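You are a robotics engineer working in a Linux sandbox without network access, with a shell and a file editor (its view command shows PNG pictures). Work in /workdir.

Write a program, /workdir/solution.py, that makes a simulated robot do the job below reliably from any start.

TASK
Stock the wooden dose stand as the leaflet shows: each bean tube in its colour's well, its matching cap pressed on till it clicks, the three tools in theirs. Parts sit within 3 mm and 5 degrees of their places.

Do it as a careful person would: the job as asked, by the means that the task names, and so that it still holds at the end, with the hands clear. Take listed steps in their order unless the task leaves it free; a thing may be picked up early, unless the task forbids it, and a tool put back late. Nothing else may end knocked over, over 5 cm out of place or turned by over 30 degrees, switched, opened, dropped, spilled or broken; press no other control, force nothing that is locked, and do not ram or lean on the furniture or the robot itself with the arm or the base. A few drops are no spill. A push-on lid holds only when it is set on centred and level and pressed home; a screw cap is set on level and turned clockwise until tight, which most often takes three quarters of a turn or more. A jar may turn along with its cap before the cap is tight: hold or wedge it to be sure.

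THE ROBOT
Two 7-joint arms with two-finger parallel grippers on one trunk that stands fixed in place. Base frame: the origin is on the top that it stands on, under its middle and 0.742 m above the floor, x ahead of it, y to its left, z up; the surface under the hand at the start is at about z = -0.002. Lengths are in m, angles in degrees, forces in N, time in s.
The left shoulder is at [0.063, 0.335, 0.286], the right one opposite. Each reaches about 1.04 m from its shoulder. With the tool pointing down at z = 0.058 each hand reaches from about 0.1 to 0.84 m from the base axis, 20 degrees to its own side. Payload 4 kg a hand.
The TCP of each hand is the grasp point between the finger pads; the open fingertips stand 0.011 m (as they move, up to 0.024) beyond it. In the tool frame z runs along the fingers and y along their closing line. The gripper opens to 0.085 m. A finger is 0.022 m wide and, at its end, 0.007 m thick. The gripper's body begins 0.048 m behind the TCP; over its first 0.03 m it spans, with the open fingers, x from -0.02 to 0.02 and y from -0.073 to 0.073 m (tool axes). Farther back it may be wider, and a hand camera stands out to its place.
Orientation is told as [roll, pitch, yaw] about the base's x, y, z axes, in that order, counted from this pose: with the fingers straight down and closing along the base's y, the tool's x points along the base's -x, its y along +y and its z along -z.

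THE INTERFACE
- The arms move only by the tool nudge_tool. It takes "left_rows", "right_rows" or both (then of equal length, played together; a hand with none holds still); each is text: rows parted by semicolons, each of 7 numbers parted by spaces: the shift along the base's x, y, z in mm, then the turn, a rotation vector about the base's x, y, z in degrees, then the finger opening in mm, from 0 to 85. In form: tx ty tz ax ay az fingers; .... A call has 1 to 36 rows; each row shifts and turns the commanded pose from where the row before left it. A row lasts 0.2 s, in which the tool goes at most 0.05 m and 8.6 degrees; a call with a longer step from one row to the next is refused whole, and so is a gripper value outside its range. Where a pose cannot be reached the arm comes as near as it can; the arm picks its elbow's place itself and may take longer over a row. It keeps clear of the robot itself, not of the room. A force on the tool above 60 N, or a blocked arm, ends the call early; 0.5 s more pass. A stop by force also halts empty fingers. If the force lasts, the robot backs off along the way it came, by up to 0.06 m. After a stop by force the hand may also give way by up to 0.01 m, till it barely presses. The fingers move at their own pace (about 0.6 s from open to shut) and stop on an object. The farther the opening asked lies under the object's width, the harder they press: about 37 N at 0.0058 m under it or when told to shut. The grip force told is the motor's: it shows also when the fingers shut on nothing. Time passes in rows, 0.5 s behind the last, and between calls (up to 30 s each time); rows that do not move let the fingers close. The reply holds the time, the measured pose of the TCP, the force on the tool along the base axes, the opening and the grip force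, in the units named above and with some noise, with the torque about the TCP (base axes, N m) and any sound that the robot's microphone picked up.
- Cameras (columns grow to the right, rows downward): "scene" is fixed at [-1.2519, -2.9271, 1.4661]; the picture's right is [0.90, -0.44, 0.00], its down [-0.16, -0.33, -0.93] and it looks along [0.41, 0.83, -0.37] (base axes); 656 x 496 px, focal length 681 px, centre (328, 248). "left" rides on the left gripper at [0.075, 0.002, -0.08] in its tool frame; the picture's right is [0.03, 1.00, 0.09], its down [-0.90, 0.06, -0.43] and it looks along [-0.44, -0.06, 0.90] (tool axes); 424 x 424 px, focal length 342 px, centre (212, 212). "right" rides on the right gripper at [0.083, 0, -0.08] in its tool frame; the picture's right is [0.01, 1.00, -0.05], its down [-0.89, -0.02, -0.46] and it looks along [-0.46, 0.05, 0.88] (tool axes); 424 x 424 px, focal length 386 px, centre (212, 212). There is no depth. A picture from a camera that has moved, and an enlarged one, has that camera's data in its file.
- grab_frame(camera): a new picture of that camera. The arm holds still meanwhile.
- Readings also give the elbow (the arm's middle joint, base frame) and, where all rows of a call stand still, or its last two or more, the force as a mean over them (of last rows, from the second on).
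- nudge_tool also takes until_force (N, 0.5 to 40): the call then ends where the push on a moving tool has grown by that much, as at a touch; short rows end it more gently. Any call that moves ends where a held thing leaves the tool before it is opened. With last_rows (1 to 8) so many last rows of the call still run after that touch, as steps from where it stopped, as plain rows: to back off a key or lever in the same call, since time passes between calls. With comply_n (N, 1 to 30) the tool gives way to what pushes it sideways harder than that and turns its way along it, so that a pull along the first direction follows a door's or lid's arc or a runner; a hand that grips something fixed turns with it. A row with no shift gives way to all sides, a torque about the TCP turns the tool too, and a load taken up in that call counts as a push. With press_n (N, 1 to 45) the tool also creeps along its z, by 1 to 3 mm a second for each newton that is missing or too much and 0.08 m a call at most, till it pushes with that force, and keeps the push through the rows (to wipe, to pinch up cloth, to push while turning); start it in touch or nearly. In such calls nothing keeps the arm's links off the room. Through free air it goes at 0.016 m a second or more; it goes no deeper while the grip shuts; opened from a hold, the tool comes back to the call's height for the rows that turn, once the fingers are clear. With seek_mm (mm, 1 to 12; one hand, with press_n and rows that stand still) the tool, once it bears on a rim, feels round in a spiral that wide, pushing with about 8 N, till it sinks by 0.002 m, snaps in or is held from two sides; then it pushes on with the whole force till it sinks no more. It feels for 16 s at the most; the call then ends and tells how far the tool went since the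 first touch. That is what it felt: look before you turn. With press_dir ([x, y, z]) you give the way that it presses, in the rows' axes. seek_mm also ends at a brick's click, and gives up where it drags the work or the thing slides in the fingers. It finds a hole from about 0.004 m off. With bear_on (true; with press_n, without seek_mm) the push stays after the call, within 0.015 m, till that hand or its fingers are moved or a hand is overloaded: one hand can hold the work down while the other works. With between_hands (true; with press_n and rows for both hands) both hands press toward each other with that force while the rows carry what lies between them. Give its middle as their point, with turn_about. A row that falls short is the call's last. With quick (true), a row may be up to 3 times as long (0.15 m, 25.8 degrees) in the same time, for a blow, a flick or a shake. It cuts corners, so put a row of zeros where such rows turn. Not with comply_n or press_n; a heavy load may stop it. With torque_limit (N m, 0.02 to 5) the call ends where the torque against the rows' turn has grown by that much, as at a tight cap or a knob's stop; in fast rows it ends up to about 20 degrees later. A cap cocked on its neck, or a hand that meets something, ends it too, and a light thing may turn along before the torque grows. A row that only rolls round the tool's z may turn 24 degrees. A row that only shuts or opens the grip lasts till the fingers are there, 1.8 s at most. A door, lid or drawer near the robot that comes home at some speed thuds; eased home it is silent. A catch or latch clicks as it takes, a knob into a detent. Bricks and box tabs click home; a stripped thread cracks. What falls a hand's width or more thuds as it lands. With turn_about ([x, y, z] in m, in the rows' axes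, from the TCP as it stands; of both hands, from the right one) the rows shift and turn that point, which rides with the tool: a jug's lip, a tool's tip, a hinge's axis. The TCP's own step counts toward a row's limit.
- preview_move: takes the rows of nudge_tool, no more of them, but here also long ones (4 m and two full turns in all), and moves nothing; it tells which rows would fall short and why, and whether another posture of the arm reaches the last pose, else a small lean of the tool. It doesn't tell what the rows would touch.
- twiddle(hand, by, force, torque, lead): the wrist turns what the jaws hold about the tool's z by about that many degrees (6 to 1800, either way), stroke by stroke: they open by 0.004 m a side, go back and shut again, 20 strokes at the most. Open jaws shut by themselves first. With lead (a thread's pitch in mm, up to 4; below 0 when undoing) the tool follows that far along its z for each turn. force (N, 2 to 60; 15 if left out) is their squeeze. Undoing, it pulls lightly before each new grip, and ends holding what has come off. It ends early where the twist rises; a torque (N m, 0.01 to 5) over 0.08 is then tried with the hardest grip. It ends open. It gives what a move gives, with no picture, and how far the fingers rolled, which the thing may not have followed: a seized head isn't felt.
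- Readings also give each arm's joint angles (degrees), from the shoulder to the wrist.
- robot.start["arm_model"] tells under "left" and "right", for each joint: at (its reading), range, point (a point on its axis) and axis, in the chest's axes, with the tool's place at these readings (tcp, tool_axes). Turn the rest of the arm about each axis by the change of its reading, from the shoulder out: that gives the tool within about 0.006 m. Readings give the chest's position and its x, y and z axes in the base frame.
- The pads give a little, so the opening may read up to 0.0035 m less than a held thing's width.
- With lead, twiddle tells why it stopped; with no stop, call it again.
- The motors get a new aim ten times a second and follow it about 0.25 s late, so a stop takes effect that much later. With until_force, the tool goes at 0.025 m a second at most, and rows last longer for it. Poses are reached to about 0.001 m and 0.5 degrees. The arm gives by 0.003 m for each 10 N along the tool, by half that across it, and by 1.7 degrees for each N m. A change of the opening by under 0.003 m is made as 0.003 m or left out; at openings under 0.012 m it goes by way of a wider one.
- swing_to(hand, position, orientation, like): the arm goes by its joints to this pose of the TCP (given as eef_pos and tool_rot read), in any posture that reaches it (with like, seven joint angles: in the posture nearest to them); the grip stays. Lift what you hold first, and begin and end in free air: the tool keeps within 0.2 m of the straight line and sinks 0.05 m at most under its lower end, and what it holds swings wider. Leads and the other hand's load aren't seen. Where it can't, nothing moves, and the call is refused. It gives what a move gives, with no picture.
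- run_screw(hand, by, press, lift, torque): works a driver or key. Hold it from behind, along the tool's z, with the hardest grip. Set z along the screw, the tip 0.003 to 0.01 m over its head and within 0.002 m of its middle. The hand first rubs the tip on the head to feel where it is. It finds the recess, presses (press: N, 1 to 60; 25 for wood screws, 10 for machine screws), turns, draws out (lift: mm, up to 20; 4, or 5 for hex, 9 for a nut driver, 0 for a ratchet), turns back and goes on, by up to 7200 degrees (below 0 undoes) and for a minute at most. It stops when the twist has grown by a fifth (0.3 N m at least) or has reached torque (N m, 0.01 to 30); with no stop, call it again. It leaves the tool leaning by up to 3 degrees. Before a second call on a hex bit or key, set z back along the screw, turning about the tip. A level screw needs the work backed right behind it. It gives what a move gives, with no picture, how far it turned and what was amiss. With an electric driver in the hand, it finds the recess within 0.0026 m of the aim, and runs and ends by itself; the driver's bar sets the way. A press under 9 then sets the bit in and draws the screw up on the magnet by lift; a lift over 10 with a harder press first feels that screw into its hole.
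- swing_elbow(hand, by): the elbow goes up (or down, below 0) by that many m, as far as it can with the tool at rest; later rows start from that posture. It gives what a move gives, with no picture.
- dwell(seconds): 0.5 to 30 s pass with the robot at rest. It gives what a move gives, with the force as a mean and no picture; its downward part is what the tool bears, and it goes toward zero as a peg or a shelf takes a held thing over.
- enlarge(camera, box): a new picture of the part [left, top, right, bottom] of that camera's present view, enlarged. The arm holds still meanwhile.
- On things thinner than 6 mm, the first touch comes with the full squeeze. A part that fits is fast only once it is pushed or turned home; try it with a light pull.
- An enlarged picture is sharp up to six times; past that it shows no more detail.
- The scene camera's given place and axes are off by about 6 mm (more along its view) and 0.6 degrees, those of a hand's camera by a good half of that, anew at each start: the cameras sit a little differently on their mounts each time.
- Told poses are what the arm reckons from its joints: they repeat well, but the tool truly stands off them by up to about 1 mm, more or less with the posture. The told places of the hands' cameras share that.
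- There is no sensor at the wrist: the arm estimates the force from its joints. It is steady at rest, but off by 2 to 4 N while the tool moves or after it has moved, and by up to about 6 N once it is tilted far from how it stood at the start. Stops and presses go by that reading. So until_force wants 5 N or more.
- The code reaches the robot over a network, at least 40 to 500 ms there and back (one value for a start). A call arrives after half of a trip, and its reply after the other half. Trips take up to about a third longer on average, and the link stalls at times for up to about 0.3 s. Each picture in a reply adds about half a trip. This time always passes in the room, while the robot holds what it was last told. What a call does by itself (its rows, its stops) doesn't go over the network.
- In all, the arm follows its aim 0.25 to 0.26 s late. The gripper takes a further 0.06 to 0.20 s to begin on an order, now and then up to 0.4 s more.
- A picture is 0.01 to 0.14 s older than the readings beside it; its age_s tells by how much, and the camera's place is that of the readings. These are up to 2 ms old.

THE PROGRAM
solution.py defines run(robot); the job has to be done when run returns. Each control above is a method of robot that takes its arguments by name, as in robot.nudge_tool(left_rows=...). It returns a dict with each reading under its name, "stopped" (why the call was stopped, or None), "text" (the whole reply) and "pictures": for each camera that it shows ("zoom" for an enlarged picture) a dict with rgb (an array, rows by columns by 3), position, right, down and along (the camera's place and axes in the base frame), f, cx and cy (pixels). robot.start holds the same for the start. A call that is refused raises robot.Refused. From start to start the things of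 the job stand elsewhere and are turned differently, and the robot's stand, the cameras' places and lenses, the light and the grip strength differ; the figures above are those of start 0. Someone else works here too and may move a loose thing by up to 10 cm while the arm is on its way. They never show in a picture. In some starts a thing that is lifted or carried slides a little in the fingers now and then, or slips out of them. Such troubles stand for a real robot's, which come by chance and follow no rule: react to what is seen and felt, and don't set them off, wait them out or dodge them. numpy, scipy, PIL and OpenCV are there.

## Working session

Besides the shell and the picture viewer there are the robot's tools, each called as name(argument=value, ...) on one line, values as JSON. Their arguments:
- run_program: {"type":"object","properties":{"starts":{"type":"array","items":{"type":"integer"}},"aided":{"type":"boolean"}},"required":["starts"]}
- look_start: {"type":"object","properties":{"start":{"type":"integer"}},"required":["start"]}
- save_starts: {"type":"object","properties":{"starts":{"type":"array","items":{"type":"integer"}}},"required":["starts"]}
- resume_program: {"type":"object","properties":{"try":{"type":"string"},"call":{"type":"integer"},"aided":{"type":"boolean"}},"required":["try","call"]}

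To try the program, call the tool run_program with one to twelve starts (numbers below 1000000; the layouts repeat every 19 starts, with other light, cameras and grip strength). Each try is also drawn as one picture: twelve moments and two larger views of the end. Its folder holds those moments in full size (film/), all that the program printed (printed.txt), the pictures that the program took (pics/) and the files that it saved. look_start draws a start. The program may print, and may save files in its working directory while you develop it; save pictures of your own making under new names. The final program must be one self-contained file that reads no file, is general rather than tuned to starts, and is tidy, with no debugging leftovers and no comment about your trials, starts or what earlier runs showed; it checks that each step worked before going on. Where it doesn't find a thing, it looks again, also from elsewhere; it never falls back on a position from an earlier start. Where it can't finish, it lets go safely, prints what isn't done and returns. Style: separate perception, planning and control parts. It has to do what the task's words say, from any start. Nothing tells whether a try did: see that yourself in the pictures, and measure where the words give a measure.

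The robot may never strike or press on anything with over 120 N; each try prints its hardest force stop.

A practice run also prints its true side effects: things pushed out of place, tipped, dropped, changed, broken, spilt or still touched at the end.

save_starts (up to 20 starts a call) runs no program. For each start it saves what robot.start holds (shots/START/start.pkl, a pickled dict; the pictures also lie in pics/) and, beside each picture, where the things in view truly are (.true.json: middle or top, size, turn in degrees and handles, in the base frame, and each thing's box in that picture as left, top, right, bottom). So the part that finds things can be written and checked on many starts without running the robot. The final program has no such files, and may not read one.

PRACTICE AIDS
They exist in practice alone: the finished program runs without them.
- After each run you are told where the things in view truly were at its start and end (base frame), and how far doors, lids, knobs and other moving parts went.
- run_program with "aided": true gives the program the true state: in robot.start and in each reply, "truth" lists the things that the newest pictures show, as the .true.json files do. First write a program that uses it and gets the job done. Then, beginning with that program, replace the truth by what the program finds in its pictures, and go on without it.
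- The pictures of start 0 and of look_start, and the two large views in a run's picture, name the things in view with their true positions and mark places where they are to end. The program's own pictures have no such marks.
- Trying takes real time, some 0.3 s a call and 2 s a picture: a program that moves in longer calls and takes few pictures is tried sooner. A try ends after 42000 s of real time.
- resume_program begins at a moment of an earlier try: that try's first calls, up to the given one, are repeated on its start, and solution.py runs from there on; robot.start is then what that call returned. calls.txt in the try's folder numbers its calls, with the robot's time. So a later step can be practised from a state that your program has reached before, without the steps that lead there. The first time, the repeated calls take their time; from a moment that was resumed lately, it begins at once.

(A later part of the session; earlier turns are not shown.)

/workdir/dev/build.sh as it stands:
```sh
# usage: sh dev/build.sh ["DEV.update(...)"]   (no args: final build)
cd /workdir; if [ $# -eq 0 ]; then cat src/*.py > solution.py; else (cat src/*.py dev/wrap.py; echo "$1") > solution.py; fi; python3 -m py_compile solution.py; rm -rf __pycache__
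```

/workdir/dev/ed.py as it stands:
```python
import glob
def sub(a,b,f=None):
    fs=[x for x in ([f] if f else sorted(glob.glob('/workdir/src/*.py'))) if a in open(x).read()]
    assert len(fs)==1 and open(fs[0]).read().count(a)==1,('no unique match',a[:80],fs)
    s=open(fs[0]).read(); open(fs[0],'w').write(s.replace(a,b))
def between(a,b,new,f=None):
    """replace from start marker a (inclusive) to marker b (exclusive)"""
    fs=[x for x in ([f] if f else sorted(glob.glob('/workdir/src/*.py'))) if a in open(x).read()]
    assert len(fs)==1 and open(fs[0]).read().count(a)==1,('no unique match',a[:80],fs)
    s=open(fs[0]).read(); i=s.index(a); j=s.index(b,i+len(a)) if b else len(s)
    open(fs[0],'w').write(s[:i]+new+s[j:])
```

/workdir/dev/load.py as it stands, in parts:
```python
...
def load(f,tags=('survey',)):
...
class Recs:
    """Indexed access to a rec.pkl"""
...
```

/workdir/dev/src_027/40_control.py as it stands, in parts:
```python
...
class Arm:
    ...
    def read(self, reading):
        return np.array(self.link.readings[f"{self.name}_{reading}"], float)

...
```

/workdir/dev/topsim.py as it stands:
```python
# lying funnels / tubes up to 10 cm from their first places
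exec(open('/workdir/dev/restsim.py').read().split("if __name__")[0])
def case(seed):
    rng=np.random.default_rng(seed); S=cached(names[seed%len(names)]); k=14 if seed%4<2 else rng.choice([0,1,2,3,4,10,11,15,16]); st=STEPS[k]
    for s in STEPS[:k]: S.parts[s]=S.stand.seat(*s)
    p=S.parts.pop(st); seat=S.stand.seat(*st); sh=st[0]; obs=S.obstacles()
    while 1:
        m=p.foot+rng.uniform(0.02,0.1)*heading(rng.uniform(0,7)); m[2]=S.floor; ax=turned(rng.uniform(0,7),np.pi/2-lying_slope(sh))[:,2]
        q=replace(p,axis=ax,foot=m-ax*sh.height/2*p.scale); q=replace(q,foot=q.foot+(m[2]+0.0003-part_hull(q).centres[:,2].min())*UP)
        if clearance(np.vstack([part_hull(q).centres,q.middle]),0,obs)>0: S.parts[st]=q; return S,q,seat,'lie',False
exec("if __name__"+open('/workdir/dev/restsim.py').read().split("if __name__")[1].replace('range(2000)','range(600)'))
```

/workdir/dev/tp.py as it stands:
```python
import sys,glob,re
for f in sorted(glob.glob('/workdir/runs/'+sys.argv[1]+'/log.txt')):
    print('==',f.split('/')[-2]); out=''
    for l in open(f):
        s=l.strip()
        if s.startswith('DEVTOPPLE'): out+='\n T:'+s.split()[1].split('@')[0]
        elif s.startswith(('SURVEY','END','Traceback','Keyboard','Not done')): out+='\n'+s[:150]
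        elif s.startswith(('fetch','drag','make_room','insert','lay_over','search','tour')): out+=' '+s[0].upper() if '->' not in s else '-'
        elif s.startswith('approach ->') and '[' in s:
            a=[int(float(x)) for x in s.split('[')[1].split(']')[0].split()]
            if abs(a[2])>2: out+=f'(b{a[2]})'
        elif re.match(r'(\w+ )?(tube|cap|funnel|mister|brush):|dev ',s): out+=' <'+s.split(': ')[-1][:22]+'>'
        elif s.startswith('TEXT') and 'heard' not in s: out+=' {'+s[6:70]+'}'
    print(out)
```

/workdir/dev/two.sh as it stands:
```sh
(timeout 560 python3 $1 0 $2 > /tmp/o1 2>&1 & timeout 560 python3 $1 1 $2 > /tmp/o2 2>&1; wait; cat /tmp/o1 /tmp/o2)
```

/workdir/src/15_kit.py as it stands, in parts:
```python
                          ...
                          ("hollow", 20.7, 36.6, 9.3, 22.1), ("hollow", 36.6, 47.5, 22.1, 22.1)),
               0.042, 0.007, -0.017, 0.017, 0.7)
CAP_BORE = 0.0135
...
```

```bash
cd /workdir && cat src/40_control.py; python3 dev/tp.py '032*140' | head -80
```

```text
# ==================================================================================================
# Control
# ==================================================================================================

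MAX_ROWS = 36
TOUCH_FORCE = 7
CLICK_FORCE = 50


class Setback(Exception):
    """An action did not work out; the job looks again and tries anew."""


class Link:
    """The robot with its latest readings."""

    def __init__(self, robot):
        self.robot = robot
        self.readings = robot.start
        self.heard_click = False

    def call(self, control, **arguments):
        try:
            reply = getattr(self.robot, control)(**arguments)
        except self.robot.Refused as refusal:
            raise Setback(f"{control} was refused: {refusal}") from refusal
        if "time_s" in reply:
            self.readings = reply
        self.heard_click |= bool(re.search(r"heard:.*(snap|click)", reply["text"]))
        return reply


class Arm:
    """Moves one arm and its fingers, and takes pictures with its camera."""

    def __init__(self, link, name):
        self.link = link
        self.name = name
        start = link.robot.start
        self.reach = Reach(start["arm_model"][name], np.array(start["chest position"]))
        self.mount = np.linalg.inv(self.pose) @ camera_pose(start["pictures"][name])
        self.camera_error = frame()
        self.aim = self.pose
        self.opening = FULL_OPENING
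        self.load = None

    def read(self, reading):
        return np.array(self.link.readings[f"{self.name}_{reading}"], float)

    @property
    def pose(self):
        rotation = Rotation.from_euler("xyz", self.read("tool_rot"), degrees=True).as_matrix()
        return frame(rotation @ FINGERS_DOWN, self.read("eef_pos"))

    @property
    def width(self):
        return float(np.clip(self.read("width"), 0, FULL_OPENING))

    @property
    def coordinates(self):
        roll = np.pi - self.reach.senses[6] * self.read("joint angles")[6] * DEG
        return self.reach.coordinates(self.aim, roll)

    def look(self):
        self.rest()
        height, width = self.link.robot.start["pictures"][self.name]["rgb"].shape[:2]
        reply = self.link.call("enlarge", camera=self.name, box=[0, 0, width, height])
        view = View(reply["pictures"]["zoom"], self.name, self.mount, self.width)
        view.pose = view.told @ self.camera_error
        return view

    def rows(self, poses):
        steps = [[*(end[:3, 3] - start[:3, 3]) / MM, *rotation_between(start, end) / DEG,
                  self.opening / MM] for start, end in zip([self.aim, *poses], poses)]
        return ";".join(" ".join(f"{value:.4f}" for value in step) for step in steps)

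    def follow(self, poses, **options):
        """Goes through poses a row apart; True if a touch that was asked for ends it early."""
        for first in range(0, len(poses), MAX_ROWS):
            batch = poses[first:first + MAX_ROWS]
            rows = {f"{self.name}_rows": self.rows(batch)}
            reply = self.link.call("nudge_tool", **rows, **options)
            stop = reply["stopped"] or ("out of reach" if "out of reach" in reply["text"] else "")
            self.aim = self.pose if stop else batch[-1]
            if "left the tool" in stop:
                self.link.call("dwell", seconds=1)
            if self.load and self.width < 5 * MM:
                self.load = None
                raise Setback("it slipped out of the fingers")
            if stop and ("as was asked" in stop or "seek_mm" in options):
                return True
            if stop:
                raise Setback(stop)
        return False

    def rest(self, rows=1):
        """Lets the arm settle; later moves count from where it then truly is."""
        self.follow([self.aim] * rows)
        self.aim = self.pose

    def set_fingers(self, opening):
        self.opening = opening
        self.rest(2)

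    def slide(self, goal, step=0.02, **options):
        """Goes straight to a pose nearby."""
        shift, turn = goal[:3, 3] - self.aim[:3, 3], rotation_between(self.aim, goal)
        rows = max(int(np.ceil(max(norm(shift) / step, norm(turn) / ROW_TURN))), 1)
        shares = np.linspace(0, 1, rows + 1)[1:, None]
        rotations = Rotation.from_rotvec(shares * turn).as_matrix() @ self.aim[:3, :3]
        return self.follow(frame(rotations, self.aim[:3, 3] + shares * shift), **options)

    def rise(self, height):
        self.slide(shifted(self.aim, height * UP))

    def feel(self, goal, step=2 * MM):
        """Goes slowly toward a pose; True if it touches something on the way."""
        return self.slide(goal, step, until_force=TOUCH_FORCE)

    def land(self, gate, depth):
        """Comes down through a pose as exactly as the arm can, and on by this depth; True as soon
        as it touches something."""
        if self.feel(gate, 5 * MM):
            return True
        for _ in range(4):
            self.rest()
            if norm(self.pose[:2, 3] - gate[:2, 3]) < 0.2 * MM:
                break
            self.slide(gate)
        return self.feel(shifted(gate, -depth * UP))

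    def seek(self):
        """Lets the load, which bears on a rim, feel round for the hole."""
        self.follow([self.aim] * 2, press_n=TOUCH_FORCE + 1, seek_mm=3, press_dir=[0, 0, -1])
        self.aim = self.pose

    def press_till_click(self):
        for _ in range(16):
            if self.link.heard_click or self.read("contact_force")[2] > CLICK_FORCE:
                break
            self.rise(-2 * MM)

    def travel(self, corners):
        """Goes along a polygon in the arm's coordinates with the elbow up, gently with a load."""
        poses, least = self.reach.sweep(corners, 0.6 if self.load else 1.0), 0
        while True:
            count = max(self.reach.steady_count(self.read("joint angles") * DEG, poses), least)
            self.follow(poses[:count])
            poses, least = poses[count:], 1
            if not len(poses):
                break
            self.raise_elbow()

    def raise_elbow(self):
        joints = self.reach.joint_angles(self.aim) / DEG
        angles = Rotation.from_matrix(self.aim[:3, :3] @ FINGERS_DOWN).as_euler("xyz", degrees=True)
        self.link.call("swing_to", hand=self.name, position=self.aim[:3, 3].tolist(),
                       orientation=angles.tolist(), like=joints.tolist())
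        self.aim = self.pose


== 032_start140
 T
SURVEY corner [0.75  0.462] 1.5 leaf 2 hold 1 missing [] doubt [] off {} F
 T:tube0 F(b-14) I F
 T:funnel9 F(b21) {'stopped in row 4 (left hand): the held thing left the tool; the} <it slipped out of the > S F(b-21) I- L F I F
 T:funnel9 F I- L F {'stopped in row 4 (right hand): the held thing left the tool; th} <it slipped out of the > S F(b21) I- L F {'stopped in row 4 (right hand): the held thing left the tool; th} <it slipped out of the > S F I F
 T:funnel9 F- D F- D F- D F- D F I- L F I F
 T:funnel9 F I- L F I F
 T:mister7 F I- L F I
END calls 1838 swings 520 pics 178 cpu 374 real 2296 MB 549
```

```bash
cd /workdir && python3 - <<'E'
exec(open('dev/ed.py').read())
sub("0.042, 0.007, -0.017, 0.017, 0.7)","0.042, 0.012, -0.017, 0.017, 0.7)")
E
sh dev/two.sh dev/topsim.py 2>&1 | tail -20; sh dev/build.sh "DEV.update(limit=1500,steps=[14,16],topple={14:4})"
```

```text
134 brush lie  [0.48 0.22 0.01] yaw 21 leaflet 0
360 funnel lie  [0.68 0.16 0.02] yaw -1 Block 0
[(('brush', 'NONE'), 1), (('brush', 'drag'), 2), (('brush', 'pick'), 13), (('funnel', 'NONE'), 1), (('funnel', 'drag'), 23), (('funnel', 'pick'), 126), (('mister', 'drag'), 4), (('mister', 'pick'), 8), (('tube', 'drag'), 3), (('tube', 'pick'), 119)]
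257 funnel lie  [0.65 0.14 0.01] yaw -139 Block 1
263 brush lie  [0.55 0.15 0.01] yaw 9 holder 5
439 tube lie  [0.49 0.16 0.01] yaw -179 holder 1
[(('brush', 'NONE'), 1), (('brush', 'drag'), 1), (('brush', 'pick'), 8), (('funnel', 'NONE'), 1), (('funnel', 'drag'), 21), (('funnel', 'pick'), 88), (('mister', 'drag'), 2), (('mister', 'pick'), 15), (('tube', 'NONE'), 1), (('tube', 'clear'), 1), (('tube', 'drag'), 5), (('tube', 'pick'), 76)]
```

run_program(starts=[140,162,101,149], aided=true)

```text
start 140: the program ran to its end; ended at 1967 s after 1316 calls; force stops 0; side effects: none; picture: runs/033_start140/film.png
truly, at the start (base frame, m): bean tube middle [0.091, 0.119, 0.047], turned 157.0 degrees; bean tube middle [0.592, 0.257, 0.047], turned -53.0 degrees; bean tube middle [0.47, 0.017, 0.047], turned 9.0 degrees; bean tube middle [0.473, 0.185, 0.047], turned -23.0 degrees; bean tube middle [0.327, 0.397, 0.047], turned 159.0 degrees; bean tube middle [0.187, 0.146, 0.047], turned -52.0 degrees; bean mister middle [0.402, 0.333, 0.042], turned -142.0 degrees; grinder brush middle [0.507, 0.271, 0.056], turned -144.0 degrees; dosing funnel middle [0.66, 0.36, 0.02], turned 30.0 degrees; tube cap middle [0.449, -0.208, 0.004], turned 149.0 degrees; tube cap middle [0.339, -0.257, 0.004], turned 180.0 degrees; tube cap middle [0.514, -0.269, 0.004], turned 2.0 degrees; tube cap middle [0.241, -0.194, 0.004], turned -23.0 degrees; tube cap middle [0.304, -0.189, 0.004], turned 61.0 degrees; tube cap middle [0.272, -0.241, 0.004], turned -69.0 degrees; tube holder middle [0.4, 0.306, 0.007], turned -94.0 degrees
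truly, at the end (base frame, m): bean tube middle [0.091, 0.119, 0.047], turned 157.0 degrees; bean tube middle [0.592, 0.257, 0.047], turned -53.0 degrees; bean tube middle [0.47, 0.017, 0.047], turned 9.0 degrees; bean tube middle [0.473, 0.185, 0.047], turned -23.0 degrees; bean tube middle [0.218, -0.001, 0.047], turned -74.0 degrees; bean tube middle [0.327, 0.397, 0.047], turned 159.0 degrees; bean tube middle [0.187, 0.146, 0.047], turned -52.0 degrees; bean mister middle [0.402, 0.333, 0.042], turned -142.0 degrees; grinder brush middle [0.507, 0.271, 0.056], turned -144.0 degrees; dosing funnel middle [0.339, -0.095, 0.044], turned 88.0 degrees; tube cap middle [0.449, -0.208, 0.004], turned 149.0 degrees; tube cap middle [0.339, -0.257, 0.004], turned 180.0 degrees; tube cap middle [0.514, -0.269, 0.004], turned 2.0 degrees; tube cap middle [0.241, -0.194, 0.004], turned -23.0 degrees; tube cap middle [0.143, -0.064, 0.004], turned -26.0 degrees; tube cap middle [0.304, -0.189, 0.004], turned 61.0 degrees

start 162: the program ran to its end; ended at 1182 s after 825 calls; force stops 0; side effects: none; picture: runs/033_start162/film.png
truly, at the start (base frame, m): bean tube middle [0.458, 0.179, 0.047], turned 8.0 degrees; bean tube middle [0.445, 0.105, 0.047], turned 136.0 degrees; bean tube middle [0.38, 0.395, 0.047], turned -88.0 degrees; bean tube middle [0.43, 0.41, 0.047], turned -58.0 degrees; bean tube middle [0.534, 0.31, 0.047], turned 116.0 degrees; bean tube middle [0.125, 0.239, 0.047], turned 20.0 degrees; bean tube middle [0.159, 0.126, 0.047], turned -39.0 degrees; bean mister middle [0.37, 0.318, 0.043], turned -24.0 degrees; grinder brush middle [0.481, 0.279, 0.056], turned -19.0 degrees; dosing funnel middle [0.244, 0.378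, 0.022], turned -154.0 degrees; tube cap middle [0.218, -0.23, 0.006], turned -21.0 degrees; tube cap middle [0.456, -0.014, 0.006], turned -148.0 degrees; tube cap middle [0.474, -0.242, 0.006], turned 89.0 degrees; tube cap middle [0.353, -0.159, 0.006], turned -140.0 degrees; tube cap middle [0.155, -0.313, 0.006], turned 143.0 degrees; tube cap middle [0.282, -0.254, 0.006], turned -52.0 degrees
truly, at the end (base frame, m): bean tube middle [0.458, 0.179, 0.047], turned 8.0 degrees; bean tube middle [0.445, 0.105, 0.047], turned 136.0 degrees; bean tube middle [0.38, 0.395, 0.047], turned -88.0 degrees; bean tube middle [0.43, 0.41, 0.047], turned -58.0 degrees; bean tube middle [0.534, 0.31, 0.047], turned 116.0 degrees; bean tube middle [0.125, 0.239, 0.047], turned 20.0 degrees; bean tube middle [0.159, 0.126, 0.047], turned -39.0 degrees; bean mister middle [0.311, 0.012, 0.052], turned -80.0 degrees; grinder brush middle [0.481, 0.279, 0.056], turned -19.0 degrees; dosing funnel middle [0.319, -0.095, 0.045], turned -173.0 degrees; tube cap middle [0.218, -0.23, 0.006], turned -21.0 degrees; tube cap middle [0.456, -0.014, 0.006], turned -148.0 degrees; tube cap middle [0.474, -0.242, 0.006], turned 89.0 degrees; tube cap middle [0.353, -0.159, 0.006], turned -140.0 degrees; tube cap middle [0.155, -0.313, 0.006], turned 143.0 degrees; tube cap middle [0.159, -0.032, 0.006], turned -178.0 degrees

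start 101: the program ran to its end; ended at 1961 s after 1278 calls; force stops 0; side effects: none; picture: runs/033_start101/film.png
truly, at the start (base frame, m): bean tube middle [0.473, -0.031, 0.046], turned 180.0 degrees; bean tube middle [0.447, 0.189, 0.046], turned 31.0 degrees; bean tube middle [0.241, 0.172, 0.046], turned -30.0 degrees; bean tube middle [0.186, 0.181, 0.046], turned -173.0 degrees; bean tube middle [0.27, 0.247, 0.046], turned 151.0 degrees; bean tube middle [0.356, 0.262, 0.046], turned 11.0 degrees; bean tube middle [0.431, 0.446, 0.046], turned 158.0 degrees; bean mister middle [0.391, 0.388, 0.042], turned 27.0 degrees; grinder brush middle [0.492, 0.327, 0.054], turned -131.0 degrees; tube cap middle [0.46, -0.218, 0.005], turned -60.0 degrees; tube cap middle [0.373, -0.136, 0.005], turned 0.0 degrees; tube cap middle [0.462, -0.105, 0.005], turned 64.0 degrees; leaflet middle [0.626, 0.067, 0.138], turned -79.0 degrees; dose stand middle [0.354, 0.081, 0.017], turned -84.0 degrees; copper hopper middle [0.398, -0.286, 0.029], turned -80.0 degrees; tube holder middle [0.389, 0.361, 0.008], turned -94.0 degrees
truly, at the end (base frame, m):

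start 149: the program ran to its end; ended at 1824 s after 1160 calls; force stops 0; side effects: none; picture: runs/033_start149/film.png
truly, at the start (base frame, m): bean tube middle [0.423, 0.023, 0.047], turned -18.0 degrees; bean tube middle [0.153, 0.178, 0.047], turned 33.0 degrees; bean tube middle [0.559, 0.189, 0.047], turned 133.0 degrees; bean tube middle [0.213, 0.359, 0.047], turned 31.0 degrees; bean tube middle [0.425, 0.128, 0.047], turned -37.0 degrees; bean tube middle [0.079, 0.251, 0.047], turned -158.0 degrees; bean tube middle [0.268, 0.361, 0.047], turned -136.0 degrees; bean mister middle [0.39, 0.26, 0.043], turned -144.0 degrees; grinder brush middle [0.499, 0.201, 0.056], turned 72.0 degrees; dosing funnel middle [0.592, 0.308, 0.02], turned 123.0 degrees; tube cap middle [0.213, -0.22, 0.004], turned 168.0 degrees; tube cap middle [0.375, -0.371, 0.004], turned 113.0 degrees; tube cap middle [0.403, -0.178, 0.004], turned 27.0 degrees; tube cap middle [0.168, 0.04, 0.004], turned -169.0 degrees; leaflet middle [0.574, -0.092, 0.138], turned -96.0 degrees; dose stand middle [0.291, -0.019, 0.017], turned -100.0 degrees
truly, at the end (base frame, m): bean tube middle [0.423, 0.023, 0.047], turned -18.0 degrees; bean tube middle [0.153, 0.178, 0.047], turned 33.0 degrees; bean tube middle [0.559, 0.189, 0.047], turned 133.0 degrees; bean tube middle [0.213, 0.359, 0.047], turned 31.0 degrees; bean tube middle [0.425, 0.128, 0.047], turned -37.0 degrees; bean tube middle [0.079, 0.251, 0.047], turned -158.0 degrees; bean tube middle [0.251, 0.36, 0.047], turned -139.0 degrees; bean mister middle [0.39, 0.26, 0.043], turned -144.0 degrees; grinder brush middle [0.499, 0.201, 0.056], turned 72.0 degrees; dosing funnel middle [0.294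, 0.377, 0.014], turned -41.0 degrees; tube cap middle [0.213, -0.22, 0.004], turned 168.0 degrees; tube cap middle [0.267, -0.309, 0.004], turned -9.0 degrees; tube cap middle [0.142, -0.252, 0.004], turned 99.0 degrees; tube cap middle [0.166, -0.043, 0.004], turned -28.0 degrees; tube cap middle [0.375, -0.371, 0.004], turned 113.0 degrees; tube cap middle [0.403, -0.178, 0.004], turned 27.0 degrees
```

```bash
cd /workdir && python3 dev/tp.py '033*'; rm -rf runs/033*/pics; df -h /workdir | tail -1
```

```text
== 033_start101
 T
SURVEY corner [0.694 0.554] 6.0 leaf 2 hold 1 missing [] doubt [] off {} F I F
 T:funnel9 F I- L <it slipped out of the > S T S T
Traceback (most recent call last):
KeyboardInterrupt: dev limit
END calls 1278 swings 396 pics 142 cpu 360 real 1514 MB 549
== 033_start140
 T
SURVEY corner [0.75  0.462] 1.5 leaf 2 hold 1 missing [] doubt [] off {} F {'stopped in row 3 (left hand): the held thing left the tool; the} <dev it slipped out of > S F I F
 T:funnel9 F I F {'stopped in row 3 (left hand): the held thing left the tool; the} <dev it slipped out of > S F <it is not where it was> S F <it is not where it was> S T
Traceback (most recent call last):
KeyboardInterrupt: dev limit
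END calls 1316 swings 414 pics 133 cpu 327 real 1509 MB 550
== 033_start149
 T
SURVEY corner [0.73 0.36] -5.5 leaf 2 hold 1 missing [] doubt [] off {} F
 T:funnel9 F(b21) I F
 T:funnel9 F(b-21) I F
 T:funnel9 F(b21) I F
 T:funnel9 F- D F- D F- D F- D F- D F- D F- D F- D F- D F- D F- D F- D F- D F- D F- D F- D F- D- M- <there is no way to tak> F- D- M- <there is no way to tak> F- D- M- <there is no way to tak> T
Traceback (most recent call last):
KeyboardInterrupt: dev limit
END calls 1160 swings 244 pics 156 cpu 318 real 1502 MB 549
== 033_start162
 T
SURVEY corner [0.687 0.477] 4.5 leaf 2 hold 1 missing [] doubt ['tube3'] off {} F I F
 T:funnel9 F I F
 T:funnel9 F I- L F I F
 T:funnel9 F(b-21) I F I
END calls 825 swings 220 pics 83 cpu 138 real 988 MB 550
/dev/vda        252G  7.1G   75G   9% /
```

```bash
cd /workdir; grep -v "^ *swing\|drift" runs/033_start140/log.txt | cut -c1-230 | head -90
```

```text
explore t=0/0
  tour t=29/16
  feel True off [-0.5 -0.2 20.3]
  feel True off [ 0.5 -0.2 20.1]
  find v0-21 0.73 funnel9@[0.66  0.362 0.019] ax[-0.  0.  1.] true-seen [-0.2 -1.9  1. ] tilt 0 2s
  SURVEY corner [0.75  0.462] 1.5 leaf 2 hold 1 missing [] doubt [] off {}
complete tube0 t=281/231
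complete tube1 t=281/231
complete tube2 t=281/231
complete tube3 t=281/231
complete tube4 t=281/231
complete cap0 t=281/231
complete cap1 t=281/231
complete cap2 t=281/231
complete cap3 t=281/231
complete cap4 t=281/231
complete tube5 t=281/231
complete tube6 t=281/231
complete cap5 t=281/231
complete cap6 t=281/231
complete funnel9 t=281/231
  fetch funnel9 t=281/231
    approach -> left [-234.    0.    0.] m1.22 o0.067
    follow funnel9 v23-23 True 0.97 moved [-0.8 -1.3  0. ] true-seen [ 0.6 -0.6  1. ] tilt 0 
    follow funnel9 v24-24 True 0.78 moved [-0.6 -0.2  0.1] true-seen [ 1.1 -0.3  0.9] tilt 0 
    TEXT ['stopped in row 3 (left hand): the held thing left the tool; the commanded pose is now the measured one'] F [-1.0, 0.6, -1.4]
  dev it slipped out of the fingers
  search funnel9 t=303/244
    find v25-28 1.04 funnel9@[0.657 0.363 0.019] ax[-0. -0.  1.] true-seen [ 0.6 -0.6  0.7] tilt 0 1s
    examine funnel9 v29-32 True 0.92 funnel9@[0.658 0.362 0.019] ax[-0.  0.  1.] true-seen [ 0.4 -0.2  0.6] tilt 0
  fetch funnel9 t=380/298
    approach -> left [-234.    0.    0.] m1.22 o0.067
    follow funnel9 v33-33 True 0.94 moved [-0.3 -0.2  0.1] true-seen [0.7 0.1 0.5] tilt 0 
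    follow funnel9 v34-34 True 0.85 moved [-0.2  0.3  0.1] true-seen [ 0.9 -0.3  0.4] tilt 0 
  insert t=412/318
    approach -> left [66. -0.  0.] m1.23 o0.057
    stand v35-35 True moved 2.2
    sight v35  true-seen [ 0.3 -1.   0. ] tilt 0 foot-seat [-2.2 -0.5 43. ]
    approach -> left [66. -0.  0.] m1.23 o0.057
    feel True off [0.  0.  7.8]
    follow funnel9 v36-36 True 1.12 moved [0.1 0.3 0.4] true-seen [-0.2 -1.2 -0.3] tilt 0 
  fetch funnel9 t=448/355
    approach -> left [78.  0.  0.] m1.24 o0.067
    follow funnel9 v37-37 True 1.11 moved [-0.1 -0.3  0.4] true-seen [-0.  -0.9 -0.7] tilt 0 
    follow funnel9 v38-38 True 1.05 moved [-0.1 -0.2  0.3] true-seen [ 0.  -0.8 -1. ] tilt 0 
  approach -> left [-146.   35.    0.] m1.22 o0.059
  DEVTOPPLE funnel9@[0.622 0.378 0.024] ax[-0.47 -0.32  0.82]
  examine funnel9 v39-42 True 0.79 funnel9@[0.602 0.365 0.014] ax[-0.81 -0.48  0.34] true-seen [ 0.6 -0.2  0.1] tilt 70
  examine funnel9 v43-46 True 0.89 funnel9@[0.602 0.365 0.014] ax[-0.81 -0.48  0.34] true-seen [ 0.7 -0.2 -0. ] tilt 70
  fetch funnel9 t=614/498
    approach -> left [-149.   24.    0.] m-0.25 o0.067
    follow funnel9 v47-47 True 0.86 moved [-0.3 -0.3  0. ] true-seen [ 0.9  0.1 -0.1] tilt 70 [-0.809 -0.481  0.339]
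  insert t=640/513
    approach -> left [-180.  -46.    0.] m1.21 o0.057
    stand v48-48 True moved 1.9
    sight v48 adj [-0.6  0.   0. ] 0.7deg true-seen [-0.1  0.  -1.1] tilt 0 foot-seat [-1.2  0.  43.1]
    approach -> left [-180.  -47.    0.] m1.21 o0.057
    feel True off [-0.5  0.1 26.6]
    sight v49 SLID [ 2.8 -0.  -1.2] 2.2deg true-seen [ 3.2 -0.1  0.6] tilt 0 foot-seat [ 3.4 -0.3 17.5]
    approach -> left [-174.  -49.    0.] m1.22 o0.057
    feel True off [-1.  -0.1  8.6]
    stand v50-50 True moved 1.7
    follow funnel9 v50-50 True 1.01 moved [ 0.2 -0.1  0.3] true-seen [ 0.4 -0.1 -0.3] tilt 0 
  fetch funnel9 t=693/570
    approach -> left [-198.    0.    0.] m1.24 o0.067
    follow funnel9 v51-51 True 1.18 moved [0.2 0.4 0.4] true-seen [ 0.2 -0.4 -0.6] tilt 0 
    follow funnel9 v52-52 True 1.18 moved [ 0.3 -0.2  0.3] true-seen [-0.1 -0.3 -0.9] tilt 0 
    TEXT ['stopped in row 3 (left hand): the held thing left the tool; the commanded pose is now the measured one'] F [-1.7, 0.0, 1.2]
  dev it slipped out of the fingers
  search funnel9 t=713/583
    find v53-56 0.45 funnel9@[ 0.337 -0.089  0.065] ax[ 0.29 -0.55 -0.78] true-seen [  1.6  -6.2 -21.2] tilt 0 8s
    examine funnel9 v57-60 False 0.48
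    find v53-56 0.41 funnel9@[ 0.331 -0.111  0.056] ax[0.41 0.85 0.34] true-seen [  7.6  15.9 -11.9] tilt 0 12s
    examine funnel9 v61-64 True 0.52 funnel9@[ 0.339 -0.095  0.061] ax[0. 0. 1.] true-seen [ -0.3  -0.4 -16.5] tilt 0
  fetch funnel9 t=903/731
    approach -> left [-108.    0.    0.] m1.25 o0.067
    follow funnel9 v65-65 False 0.72 moved [0. 0. 0.] true-seen [ -0.3  -0.4 -16.5] tilt 0 
funnel: it is not where it was
  examine funnel9 v66-69 False 0.49
  search funnel9 t=986/785
    find v70-73 0.45 funnel9@[ 0.343 -0.105  0.06 ] ax[-0.13  0.6   0.79] true-seen [ -4.   10.3 -16.1] tilt 0 9s
    examine funnel9 v74-77 True 0.52 funnel9@[ 0.339 -0.095  0.061] ax[ 0. -0.  1.] true-seen [ -0.5  -0.5 -16.6] tilt 0
  fetch funnel9 t=1112/876
    approach -> left [-108.    0.    0.] m1.25 o0.067
    follow funnel9 v78-78 False 0.66 moved [0. 0. 0.] true-seen [ -0.5  -0.5 -16.6] tilt 0 
funnel: it is not where it was
  examine funnel9 v79-82 False 0.47
  search funnel9 t=1194/930
    find v83-86 0.48 funnel9@[ 0.342 -0.088  0.073] ax[-0.14 -0.41 -0.9 ] true-seen [ -3.3  -7.  -28.8] tilt 0 12s
    examine funnel9 v87-90 False 0.50
```

```bash
cd /workdir && grep -v "^ *swing\|drift" runs/033_start101/log.txt | cut -c1-230 | grep -v "^complete \(tube\|cap\)" | head -70
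```

```text
explore t=0/0
  tour t=26/15
  feel True off [ 0.1 -0.9 19.6]
  feel True off [ 0.2  0.3 19.5]
  SURVEY corner [0.694 0.554] 6.0 leaf 2 hold 1 missing [] doubt [] off {}
complete funnel9 t=281/233
  fetch funnel9 t=281/233
    approach -> left [-168.  -24.    0.] m0.92 o0.065
    follow funnel9 v23-23 True 1.03 moved [-0.1  0.1  0.2] true-seen [-0.   0.5  0.1] tilt 0 
    follow funnel9 v24-24 True 1.06 moved [-0.2 -0.1  0. ] true-seen [0.2 0.7 0. ] tilt 0 
  approach -> 
  insert t=304/254
    approach -> left [-234.  -24.    0.] m1.19 o0.055
    sight v25  true-seen [0.4 0.3 0.2] tilt 0 foot-seat [ 0.4 -0.8 42.4]
    approach -> left [-234.  -24.    0.] m1.19 o0.055
    feel True off [-0.3 -0.3  8.1]
    follow funnel9 v26-26 True 1.15 moved [-0.1 -0.5  0.2] true-seen [-0.3  0.8  0.4] tilt 0 
  fetch funnel9 t=347/295
    approach -> left [-234.    0.    0.] m1.25 o0.065
    follow funnel9 v27-27 True 1.19 moved [-0.3  0.4  0.3] true-seen [-0.   0.5  0.2] tilt 0 
    follow funnel9 v28-28 True 1.14 moved [ 0.7 -0.3  0.1] true-seen [-0.8  0.8  0.1] tilt 0 
  approach -> left [-167.  -35.    0.] m2.91 o0.057
  DEVTOPPLE funnel9@[0.134 0.375 0.025] ax[0.56 0.13 0.82]
  examine funnel9 v29-31 True 1.13 funnel9@[0.213 0.394 0.02 ] ax[ 0.    0.01 -1.  ] true-seen [-0.3  1.   0.5] tilt 180
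  examine funnel9 v32-35 True 1.02 funnel9@[0.214 0.394 0.019] ax[ 0.  0. -1.] true-seen [-0.6  0.6  0.8] tilt 180
  fetch funnel9 t=421/365
    approach -> right [-30.  36.   0.] m-1.22 o0.065
    follow funnel9 v36-36 True 1.14 moved [-0.9  0.4 -0.1] true-seen [0.3 0.2 0.9] tilt 180 [ 0.001  0.001 -1.   ]
    follow funnel9 v37-37 True 1.11 moved [ 0.  -0.1 -0.1] true-seen [0.3 0.2 1. ] tilt 180 [ 0.001  0.001 -1.   ]
  insert t=479/398
    approach -> 
  insert -> False
  lay_over t=479/398
      TEXT ['heard: thud', 'stopped in row 7 (right hand): the held thing left the tool; the commanded pose is now the measured one'] F [-0.9, 2.0, -2.2]
funnel: it slipped out of the fingers
  search funnel9 t=519/446
    find v38-41 0.36 funnel9@[ 0.597 -0.372  0.014] ax[-0.22  0.92  0.33]  5s
    tour t=589/491
    find v42-55 0.64 funnel9@[0.314 0.124 0.054] ax[-0.94 -0.11  0.33]  14s
    examine funnel9 v56-59 False 0.48
    find v42-55 0.63 funnel9@[ 0.464 -0.108  0.019] ax[-0. -0. -1.]  13s
    examine funnel9 v60-63 False 0.37
    find v42-55 0.60 funnel9@[ 0.33  -0.03   0.053] ax[-0.94 -0.11  0.32]  25s
    examine funnel9 v64-67 True 0.52 funnel9@[0.339 0.113 0.065] ax[-0.63  0.64 -0.45] 
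  examine funnel9 v68-71 False 0.44
  search funnel9 t=925/759
    find v72-75 0.47 funnel9@[0.322 0.133 0.06 ] ax[ 0.  0. -1.]  9s
    examine funnel9 v76-79 False 0.43
    find v72-75 0.46 funnel9@[0.287 0.394 0.042] ax[-0.    0.01  1.  ]  8s
    examine funnel9 v80-83 False 0.33
    find v72-75 0.38 funnel9@[0.321 0.182 0.06 ] ax[0. 0. 1.]  9s
    tour t=1134/913
    find v84-97 0.63 funnel9@[ 0.462 -0.108  0.019] ax[ 0.  0. -1.]  16s
    examine funnel9 v98-101 False 0.42
    find v84-97 0.61 funnel9@[ 0.33  -0.03   0.053] ax[-0.94 -0.1   0.32]  13s
    examine funnel9 v102-105 False 0.34
    find v84-97 0.54 funnel9@[0.324 0.023 0.054] ax[-0.94 -0.1   0.33]  13s
    examine funnel9 v106-109 False 0.42
    find v84-97 0.46 funnel9@[0.316 0.182 0.06 ] ax[0. 0. 1.]  14s
    follow funnel9 v110-113 False 0.18 moved [0. 0. 0.]  
    examine funnel9 v114-117 False 0.43
    find v110-113 0.35 funnel9@[0.392 0.04  0.06 ] ax[-0.01 -0.    1.  ]  8s
    find v118-121 0.25 funnel9@[0.396 0.058 0.06 ] ax[-0. -0.  1.]  5s
    find v122-125 0.30 funnel9@[0.39  0.19  0.054] ax[-0.94 -0.1   0.34]  8s
    find v126-129 0.35 funnel9@[0.198 0.167 0.084] ax[-0.04  0.86  0.51]  8s
    find v130-133 0.35 funnel9@[0.272 0.001 0.019] ax[ 0.99  0.11 -0.07]  8s
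    find v134-137 0.45 funnel9@[0.465 0.216 0.014] ax[0.93 0.17 0.33]  8s
    examine funnel9 v138-141 False 0.39
    find v134-137 0.45 funnel9@[0.497 0.379 0.018] ax[-0.19  0.02 -0.98]  7s
Traceback (most recent call last):
```

```bash
cd /workdir && ls runs/033_start140; grep -n "left the tool" runs/033_start140/calls.txt | head; head -5 runs/033_start140/calls.txt | cut -c1-300; grep -c "slipped" runs/0[23]*/printed.txt runs/0[23]*/log.txt 2>/dev/null | grep -v ":0"; grep -h "slipped" runs/0[23]*/printed.txt; grep -h "left the tool" runs/0[123]*/log.txt | cut -c1-100 | sed 's/^ *//' | sort | uniq -c | sort -rn | head -30
```

```text
calls.txt
film
film.png
legs.pkl
log.txt
printed.txt
rec.pkl
solution.py
1 1.8 s nudge_tool
2 5.1 s nudge_tool
3 6.7 s nudge_tool
4 8.9 s swing_to
5 10.0 s nudge_tool
runs/025_start100/printed.txt:1
runs/025_start101/printed.txt:1
runs/028_start155/printed.txt:1
runs/023_start56/log.txt:1
runs/023_start73/log.txt:1
runs/024_start76/log.txt:2
runs/024_start79/log.txt:1
runs/024_start81/log.txt:2
runs/032_start140/log.txt:3
runs/033_start101/log.txt:1
runs/033_start140/log.txt:2
red tube: it slipped out of the fingers
purple cap: it slipped out of the fingers
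white cap: it slipped out of the fingers
      4 TEXT ['stopped in row 3 (left hand): the held thing left the tool; the commanded pose is now the
      2 TEXT ['stopped in row 4 (right hand): the held thing left the tool; the commanded pose is now th
      1 travel 732.5 [0.4044 0.053  0.2254] F [ 3.1 -0.1 -2.6] w 0.0 27.5 stopped in row 11 (left hand): 
      1 travel 180.2 [0.4314 0.1011 0.2165] F [0.1 0.7 1. ] w 0.0 29.6 stopped in row 4 (left hand): the 
      1 travel 167.8 [0.4341 0.0987 0.1655] F [ 0.9 -0.3  1.4] w 0.0 26.8 stopped in row 7 (left hand): t
      1 mister: stopped in row 2 (right hand): the held thing left the tool; the commanded pose is now the m
      1 brush: stopped in row 1 (left hand): the held thing left the tool; the commanded pose is now the mea
      1 TEXT ['stopped in row 9 (right hand): the held thing left the tool; the commanded pose is now th
      1 TEXT ['stopped in row 4 (left hand): the held thing left the tool; the commanded pose is now the
      1 TEXT ['stopped in row 3 (right hand): the held thing left the tool; the commanded pose is now 
      1 TEXT ['stopped in row 2 (right hand): the held thing left the tool; the commanded pose is now th
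      1 TEXT ['stopped in row 13 (left hand): the held thing left the tool; the commanded pose is now 
      1 TEXT ['stopped in row 10 (right hand): the held thing left the tool; the commanded pose is now t
      1 TEXT ['stopped in row 1 (left hand): the held thing left the tool; the commanded pose is now the
      1 TEXT ['stopped in row 1 (left hand): the held thing left the tool; the commanded pose is now t
      1 TEXT ['heard: thud', 'stopped in row 9 (left hand): the held thing left the tool; the commande
      1 TEXT ['heard: thud', 'stopped in row 8 (right hand): the held thing left the tool; the command
      1 TEXT ['heard: thud', 'stopped in row 7 (right hand): the held thing left the tool; the command
      1 TEXT ['heard: thud', 'stopped in row 10 (left hand): the held thing left the tool; the command
      1 TEXT ['heard: thud', 'hardest press of base, trunk or arm so far: 59 N', 'stops so far: 2', 's
      1 TEXT ['head pan, tilt: [-4.4, 59.2]', 'heard: thud', 'stopped in row 11 (right hand): the held
      1 TEXT ['hardest press of base, trunk or arm so far: 59 N', 'stops so far: 2', 'stopped in row 1
      1 SETBACK Setback('stopped in row 7 (left hand): the held thing left the tool; the commanded pose i
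      1 SETBACK Setback('stopped in row 4 (left hand): the held thing left the tool; the commanded pose i
      1 SETBACK Setback('stopped in row 11 (left hand): the held thing left the tool; the commanded pose 
```

```bash
cd /workdir && grep -v "^ *swing\|drift" runs/033_start149/log.txt | cut -c1-200 | grep -v "^complete \(tube\|cap\)" | sed -n '62,150p'
```

```text
    follow funnel9 v63-63 True 1.10 moved [ 0.2 -0.   0.2] true-seen [ 0.1 -0.1 -0.3] tilt 0 
  approach -> right [ 36. -35.   0.] m3.03 o0.059
  DEVTOPPLE funnel9@[0.443 0.343 0.025] ax[-0.47 -0.33  0.82]
  examine funnel9 v64-67 True 0.87 funnel9@[0.398 0.371 0.014] ax[-0.81  0.48  0.34] true-seen [-0.7 -0.7 -0.1] tilt 70
  examine funnel9 v68-71 True 0.98 funnel9@[0.397 0.371 0.014] ax[-0.81  0.48  0.34] true-seen [-0.5 -0.7  0.1] tilt 70
  fetch funnel9 t=1036/840
    approach -> 
  fetch -> False
  drag funnel9 t=1036/841
    approach -> left [ 90. -24.   0.] m0.25 o0.000 stroke [-0.009 -0.016  0.   ]
    feel True off [ 1.2 -0.4 20.3]
  examine funnel9 v72-75 True 0.98 funnel9@[0.393 0.371 0.014] ax[-0.8   0.51  0.33] true-seen [ 0.  -0.7  0.1] tilt 71
  fetch funnel9 t=1073/871
    approach -> 
  fetch -> False
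  drag funnel9 t=1073/872
    approach -> left [ 58. -36.   0.] m0.10 o0.000 stroke [-0.01  -0.015  0.   ]
    feel True off [ 0.6 -0.1 21.1]
  examine funnel9 v76-79 True 0.96 funnel9@[0.388 0.368 0.014] ax[-0.79  0.51  0.34] true-seen [-0.  -0.2 -0.1] tilt 70
  fetch funnel9 t=1113/904
    approach -> 
  fetch -> False
  drag funnel9 t=1113/905
    approach -> left [ 57. -36.  -0.] m0.39 o0.000 stroke [-0.01  -0.015  0.   ]
    feel True off [ 0.   0.4 21. ]
  examine funnel9 v80-83 True 0.91 funnel9@[0.38  0.36  0.014] ax[-0.85  0.41  0.33] true-seen [-0.3 -0.4  0.2] tilt 71
  fetch funnel9 t=1156/939
    approach -> 
  fetch -> False
  drag funnel9 t=1156/940
    approach -> left [ 64. -24.   0.] m1.09 o0.000 stroke [-0.008 -0.016  0.   ]
    feel True off [-0.6  0.1 21.3]
  examine funnel9 v84-87 True 0.71 funnel9@[0.373 0.335 0.014] ax[-0.94 -0.02  0.34] true-seen [ 0.1 -0.4 -0.2] tilt 70
  fetch funnel9 t=1195/974
    approach -> 
  fetch -> False
  drag funnel9 t=1195/974
    approach -> left [-269.  -12.    0.] m1.79 o0.000 stroke [-0.     0.018  0.   ]
    feel True off [-0.1  0.3 21.1]
  examine funnel9 v88-91 True 0.94 funnel9@[0.379 0.363 0.014] ax[-0.81  0.47  0.34] true-seen [-0.1 -0.5 -0.2] tilt 70
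  fetch funnel9 t=1238/1008
    approach -> 
  fetch -> False
  drag funnel9 t=1238/1008
    approach -> left [ 60. -24.   0.] m0.76 o0.000 stroke [-0.009 -0.016  0.   ]
    feel True off [ 0.   0.6 10.5]
  examine funnel9 v92-95 True 0.90 funnel9@[0.366 0.361 0.014] ax[-0.87  0.35  0.34] true-seen [0.1 0.1 0.1] tilt 71
  fetch funnel9 t=1281/1041
    approach -> 
  fetch -> False
  drag funnel9 t=1281/1041
    approach -> left [ 68. -24.   0.] m1.19 o0.000 stroke [-0.007 -0.017  0.   ]
    feel True off [ 0.3  0.1 21. ]
  examine funnel9 v96-99 True 0.92 funnel9@[0.363 0.362 0.014] ax[-0.88  0.34  0.34] true-seen [0.2 0.  0.3] tilt 71
  fetch funnel9 t=1330/1077
    approach -> 
  fetch -> False
  drag funnel9 t=1330/1078
    approach -> left [ 69. -24.   0.] m1.17 o0.000 stroke [-0.007 -0.017  0.   ]
    feel True off [ 1.4 -1.1 14.4]
  examine funnel9 v100-103 True 0.93 funnel9@[0.355 0.364 0.014] ax[-0.87  0.36  0.33] true-seen [-0.2  0.1  0.1] tilt 71
  fetch funnel9 t=1378/1114
    approach -> 
  fetch -> False
  drag funnel9 t=1378/1115
    approach -> left [ 68. -24.  -0.] m0.72 o0.000 stroke [-0.007 -0.017  0.   ]
    feel True off [ 0.2  0.6 20.8]
  examine funnel9 v104-107 True 0.97 funnel9@[0.352 0.373 0.014] ax[-0.8   0.5   0.34] true-seen [-0.7 -0.5  0.2] tilt 71
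  fetch funnel9 t=1415/1145
    approach -> 
  fetch -> False
  drag funnel9 t=1415/1145
    approach -> left [ 88. -24.   0.] m0.59 o0.000 stroke [-0.01  -0.015  0.   ]
    feel True off [-0.2  0.3 21.1]
  examine funnel9 v108-111 True 0.99 funnel9@[0.346 0.372 0.014] ax[-0.8   0.49  0.34] true-seen [-0.3 -0.3  0. ] tilt 71
  fetch funnel9 t=1451/1175
    approach -> 
  fetch -> False
  drag funnel9 t=1451/1175
    approach -> left [ 88. -24.   0.] m0.65 o0.000 stroke [-0.009 -0.015  0.   ]
    feel True off [ 0.5 -1.  19.5]
  examine funnel9 v112-115 True 1.00 funnel9@[0.341 0.373 0.014] ax[-0.81  0.48  0.33] true-seen [-0.3 -0.3  0.2] tilt 71
  fetch funnel9 t=1485/1204
    approach -> 
  fetch -> False
  drag funnel9 t=1485/1204
    approach -> left [ 90. -24.   0.] m0.54 o0.000 stroke [-0.009 -0.016  0.   ]
    feel True off [ 0.9 -0.7 19.2]
  examine funnel9 v116-119 True 1.02 funnel9@[0.337 0.373 0.014] ax[-0.81  0.47  0.33] true-seen [ 0.  -0.4  0.1] tilt 71
```

```bash
cd /workdir && for f in runs/0[123]*/log.txt; do n=$(grep -c "^ *fetch [a-z]*[0-9] " $f); s=$(grep -B1 "slipped" $f | grep -o "row [0-9]*\|^[a-z ]*: it slipped\|dev it slipped" | tr '\n' ' '); sl=$(grep -c SLID $f); echo "$f fetches $n SLID $sl :: $s"; done
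```

```text
runs/013_start0/log.txt fetches 0 SLID 0 :: 
runs/014_start20/log.txt fetches 0 SLID 0 :: 
runs/014_start21/log.txt fetches 0 SLID 0 :: 
runs/014_start25/log.txt fetches 0 SLID 0 :: 
runs/014_start28/log.txt fetches 0 SLID 0 :: 
runs/014_start32/log.txt fetches 0 SLID 0 :: 
runs/014_start33/log.txt fetches 0 SLID 0 :: 
runs/014_start34/log.txt fetches 0 SLID 0 :: 
runs/014_start35/log.txt fetches 0 SLID 0 :: 
runs/015_start0/log.txt fetches 0 SLID 0 :: 
runs/016_start20/log.txt fetches 21 SLID 8 :: 
runs/016_start21/log.txt fetches 58 SLID 6 :: row 8 mister: it slipped row 10 mister: it slipped row 9 mister: it slipped 
runs/016_start33/log.txt fetches 20 SLID 9 :: 
runs/017_start40/log.txt fetches 21 SLID 0 :: 
runs/017_start41/log.txt fetches 21 SLID 1 :: 
runs/017_start43/log.txt fetches 21 SLID 0 :: 
runs/017_start44/log.txt fetches 21 SLID 0 :: 
runs/018_start45/log.txt fetches 22 SLID 0 :: row 9 funnel: it slipped 
runs/018_start46/log.txt fetches 182 SLID 9 :: 
runs/018_start47/log.txt fetches 23 SLID 6 :: 
runs/018_start48/log.txt fetches 25 SLID 9 :: 
runs/019_start49/log.txt fetches 30 SLID 1 :: 
runs/019_start50/log.txt fetches 50 SLID 2 :: 
runs/019_start51/log.txt fetches 46 SLID 4 :: row 3 red cap: it slipped row 1 funnel: it slipped row 5 white tube: it slipped 
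runs/019_start52/log.txt fetches 24 SLID 2 :: 
runs/019_start53/log.txt fetches 18 SLID 2 :: 
runs/019_start54/log.txt fetches 20 SLID 4 :: 
runs/023_start55/log.txt fetches 29 SLID 7 :: 
runs/023_start56/log.txt fetches 20 SLID 1 :: row 3 orange tube: it slipped 
runs/023_start59/log.txt fetches 22 SLID 2 :: 
runs/023_start69/log.txt fetches 23 SLID 1 :: 
runs/023_start70/log.txt fetches 20 SLID 2 :: 
runs/023_start73/log.txt fetches 21 SLID 3 :: row 1 blue cap: it slipped 
runs/024_start76/log.txt fetches 25 SLID 2 :: row 10 brush: it slipped row 13 brush: it slipped 
runs/024_start77/log.txt fetches 21 SLID 3 :: 
runs/024_start79/log.txt fetches 22 SLID 12 :: row 11 blue tube: it slipped 
runs/024_start80/log.txt fetches 17 SLID 0 :: 
runs/024_start81/log.txt fetches 25 SLID 0 :: row 3 funnel: it slipped brush: it slipped 
runs/024_start82/log.txt fetches 21 SLID 2 :: 
runs/026_start102/log.txt fetches 0 SLID 0 :: 
runs/026_start116/log.txt fetches 0 SLID 0 :: 
runs/026_start117/log.txt fetches 0 SLID 0 :: 
runs/026_start120/log.txt fetches 0 SLID 0 :: 
runs/026_start122/log.txt fetches 0 SLID 0 :: 
runs/026_start123/log.txt fetches 0 SLID 0 :: 
runs/026_start126/log.txt fetches 0 SLID 0 :: 
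runs/026_start128/log.txt fetches 0 SLID 0 :: 
runs/026_start129/log.txt fetches 0 SLID 0 :: 
runs/026_start130/log.txt fetches 0 SLID 0 :: 
runs/032_start140/log.txt fetches 25 SLID 0 :: row 4 funnel: it slipped row 4 funnel: it slipped row 4 funnel: it slipped 
runs/032_start151/log.txt fetches 16 SLID 3 :: 
runs/032_start156/log.txt fetches 20 SLID 0 :: 
runs/032_start158/log.txt fetches 17 SLID 0 :: 
runs/032_start162/log.txt fetches 22 SLID 0 :: 
runs/033_start101/log.txt fetches 3 SLID 0 :: row 7 funnel: it slipped 
runs/033_start140/log.txt fetches 7 SLID 1 :: row 3 dev it slipped row 3 dev it slipped 
runs/033_start149/log.txt fetches 26 SLID 0 :: 
runs/033_start162/log.txt fetches 9 SLID 1 :: 
```

```bash
cd /workdir && cat > /tmp/t7.py <<'E'
exec(open('/workdir/dev/load.py').read())
R=Recs('033_101')
for i in range(36,len(R)):
    r=R[i]; c=[t for t in r['truth'] if t['name']=='dosing funnel']
    if c: print(i,r['tag'][-20:],c[0]['centre'],c[0]['tilt'],c[0].get('box'))
E
python3 /tmp/t7.py
```

```text
36 complete/fetch [0.213, 0.395, 0.02] 180 None
37 complete/fetch [0.213, 0.395, 0.02] 180 None
```

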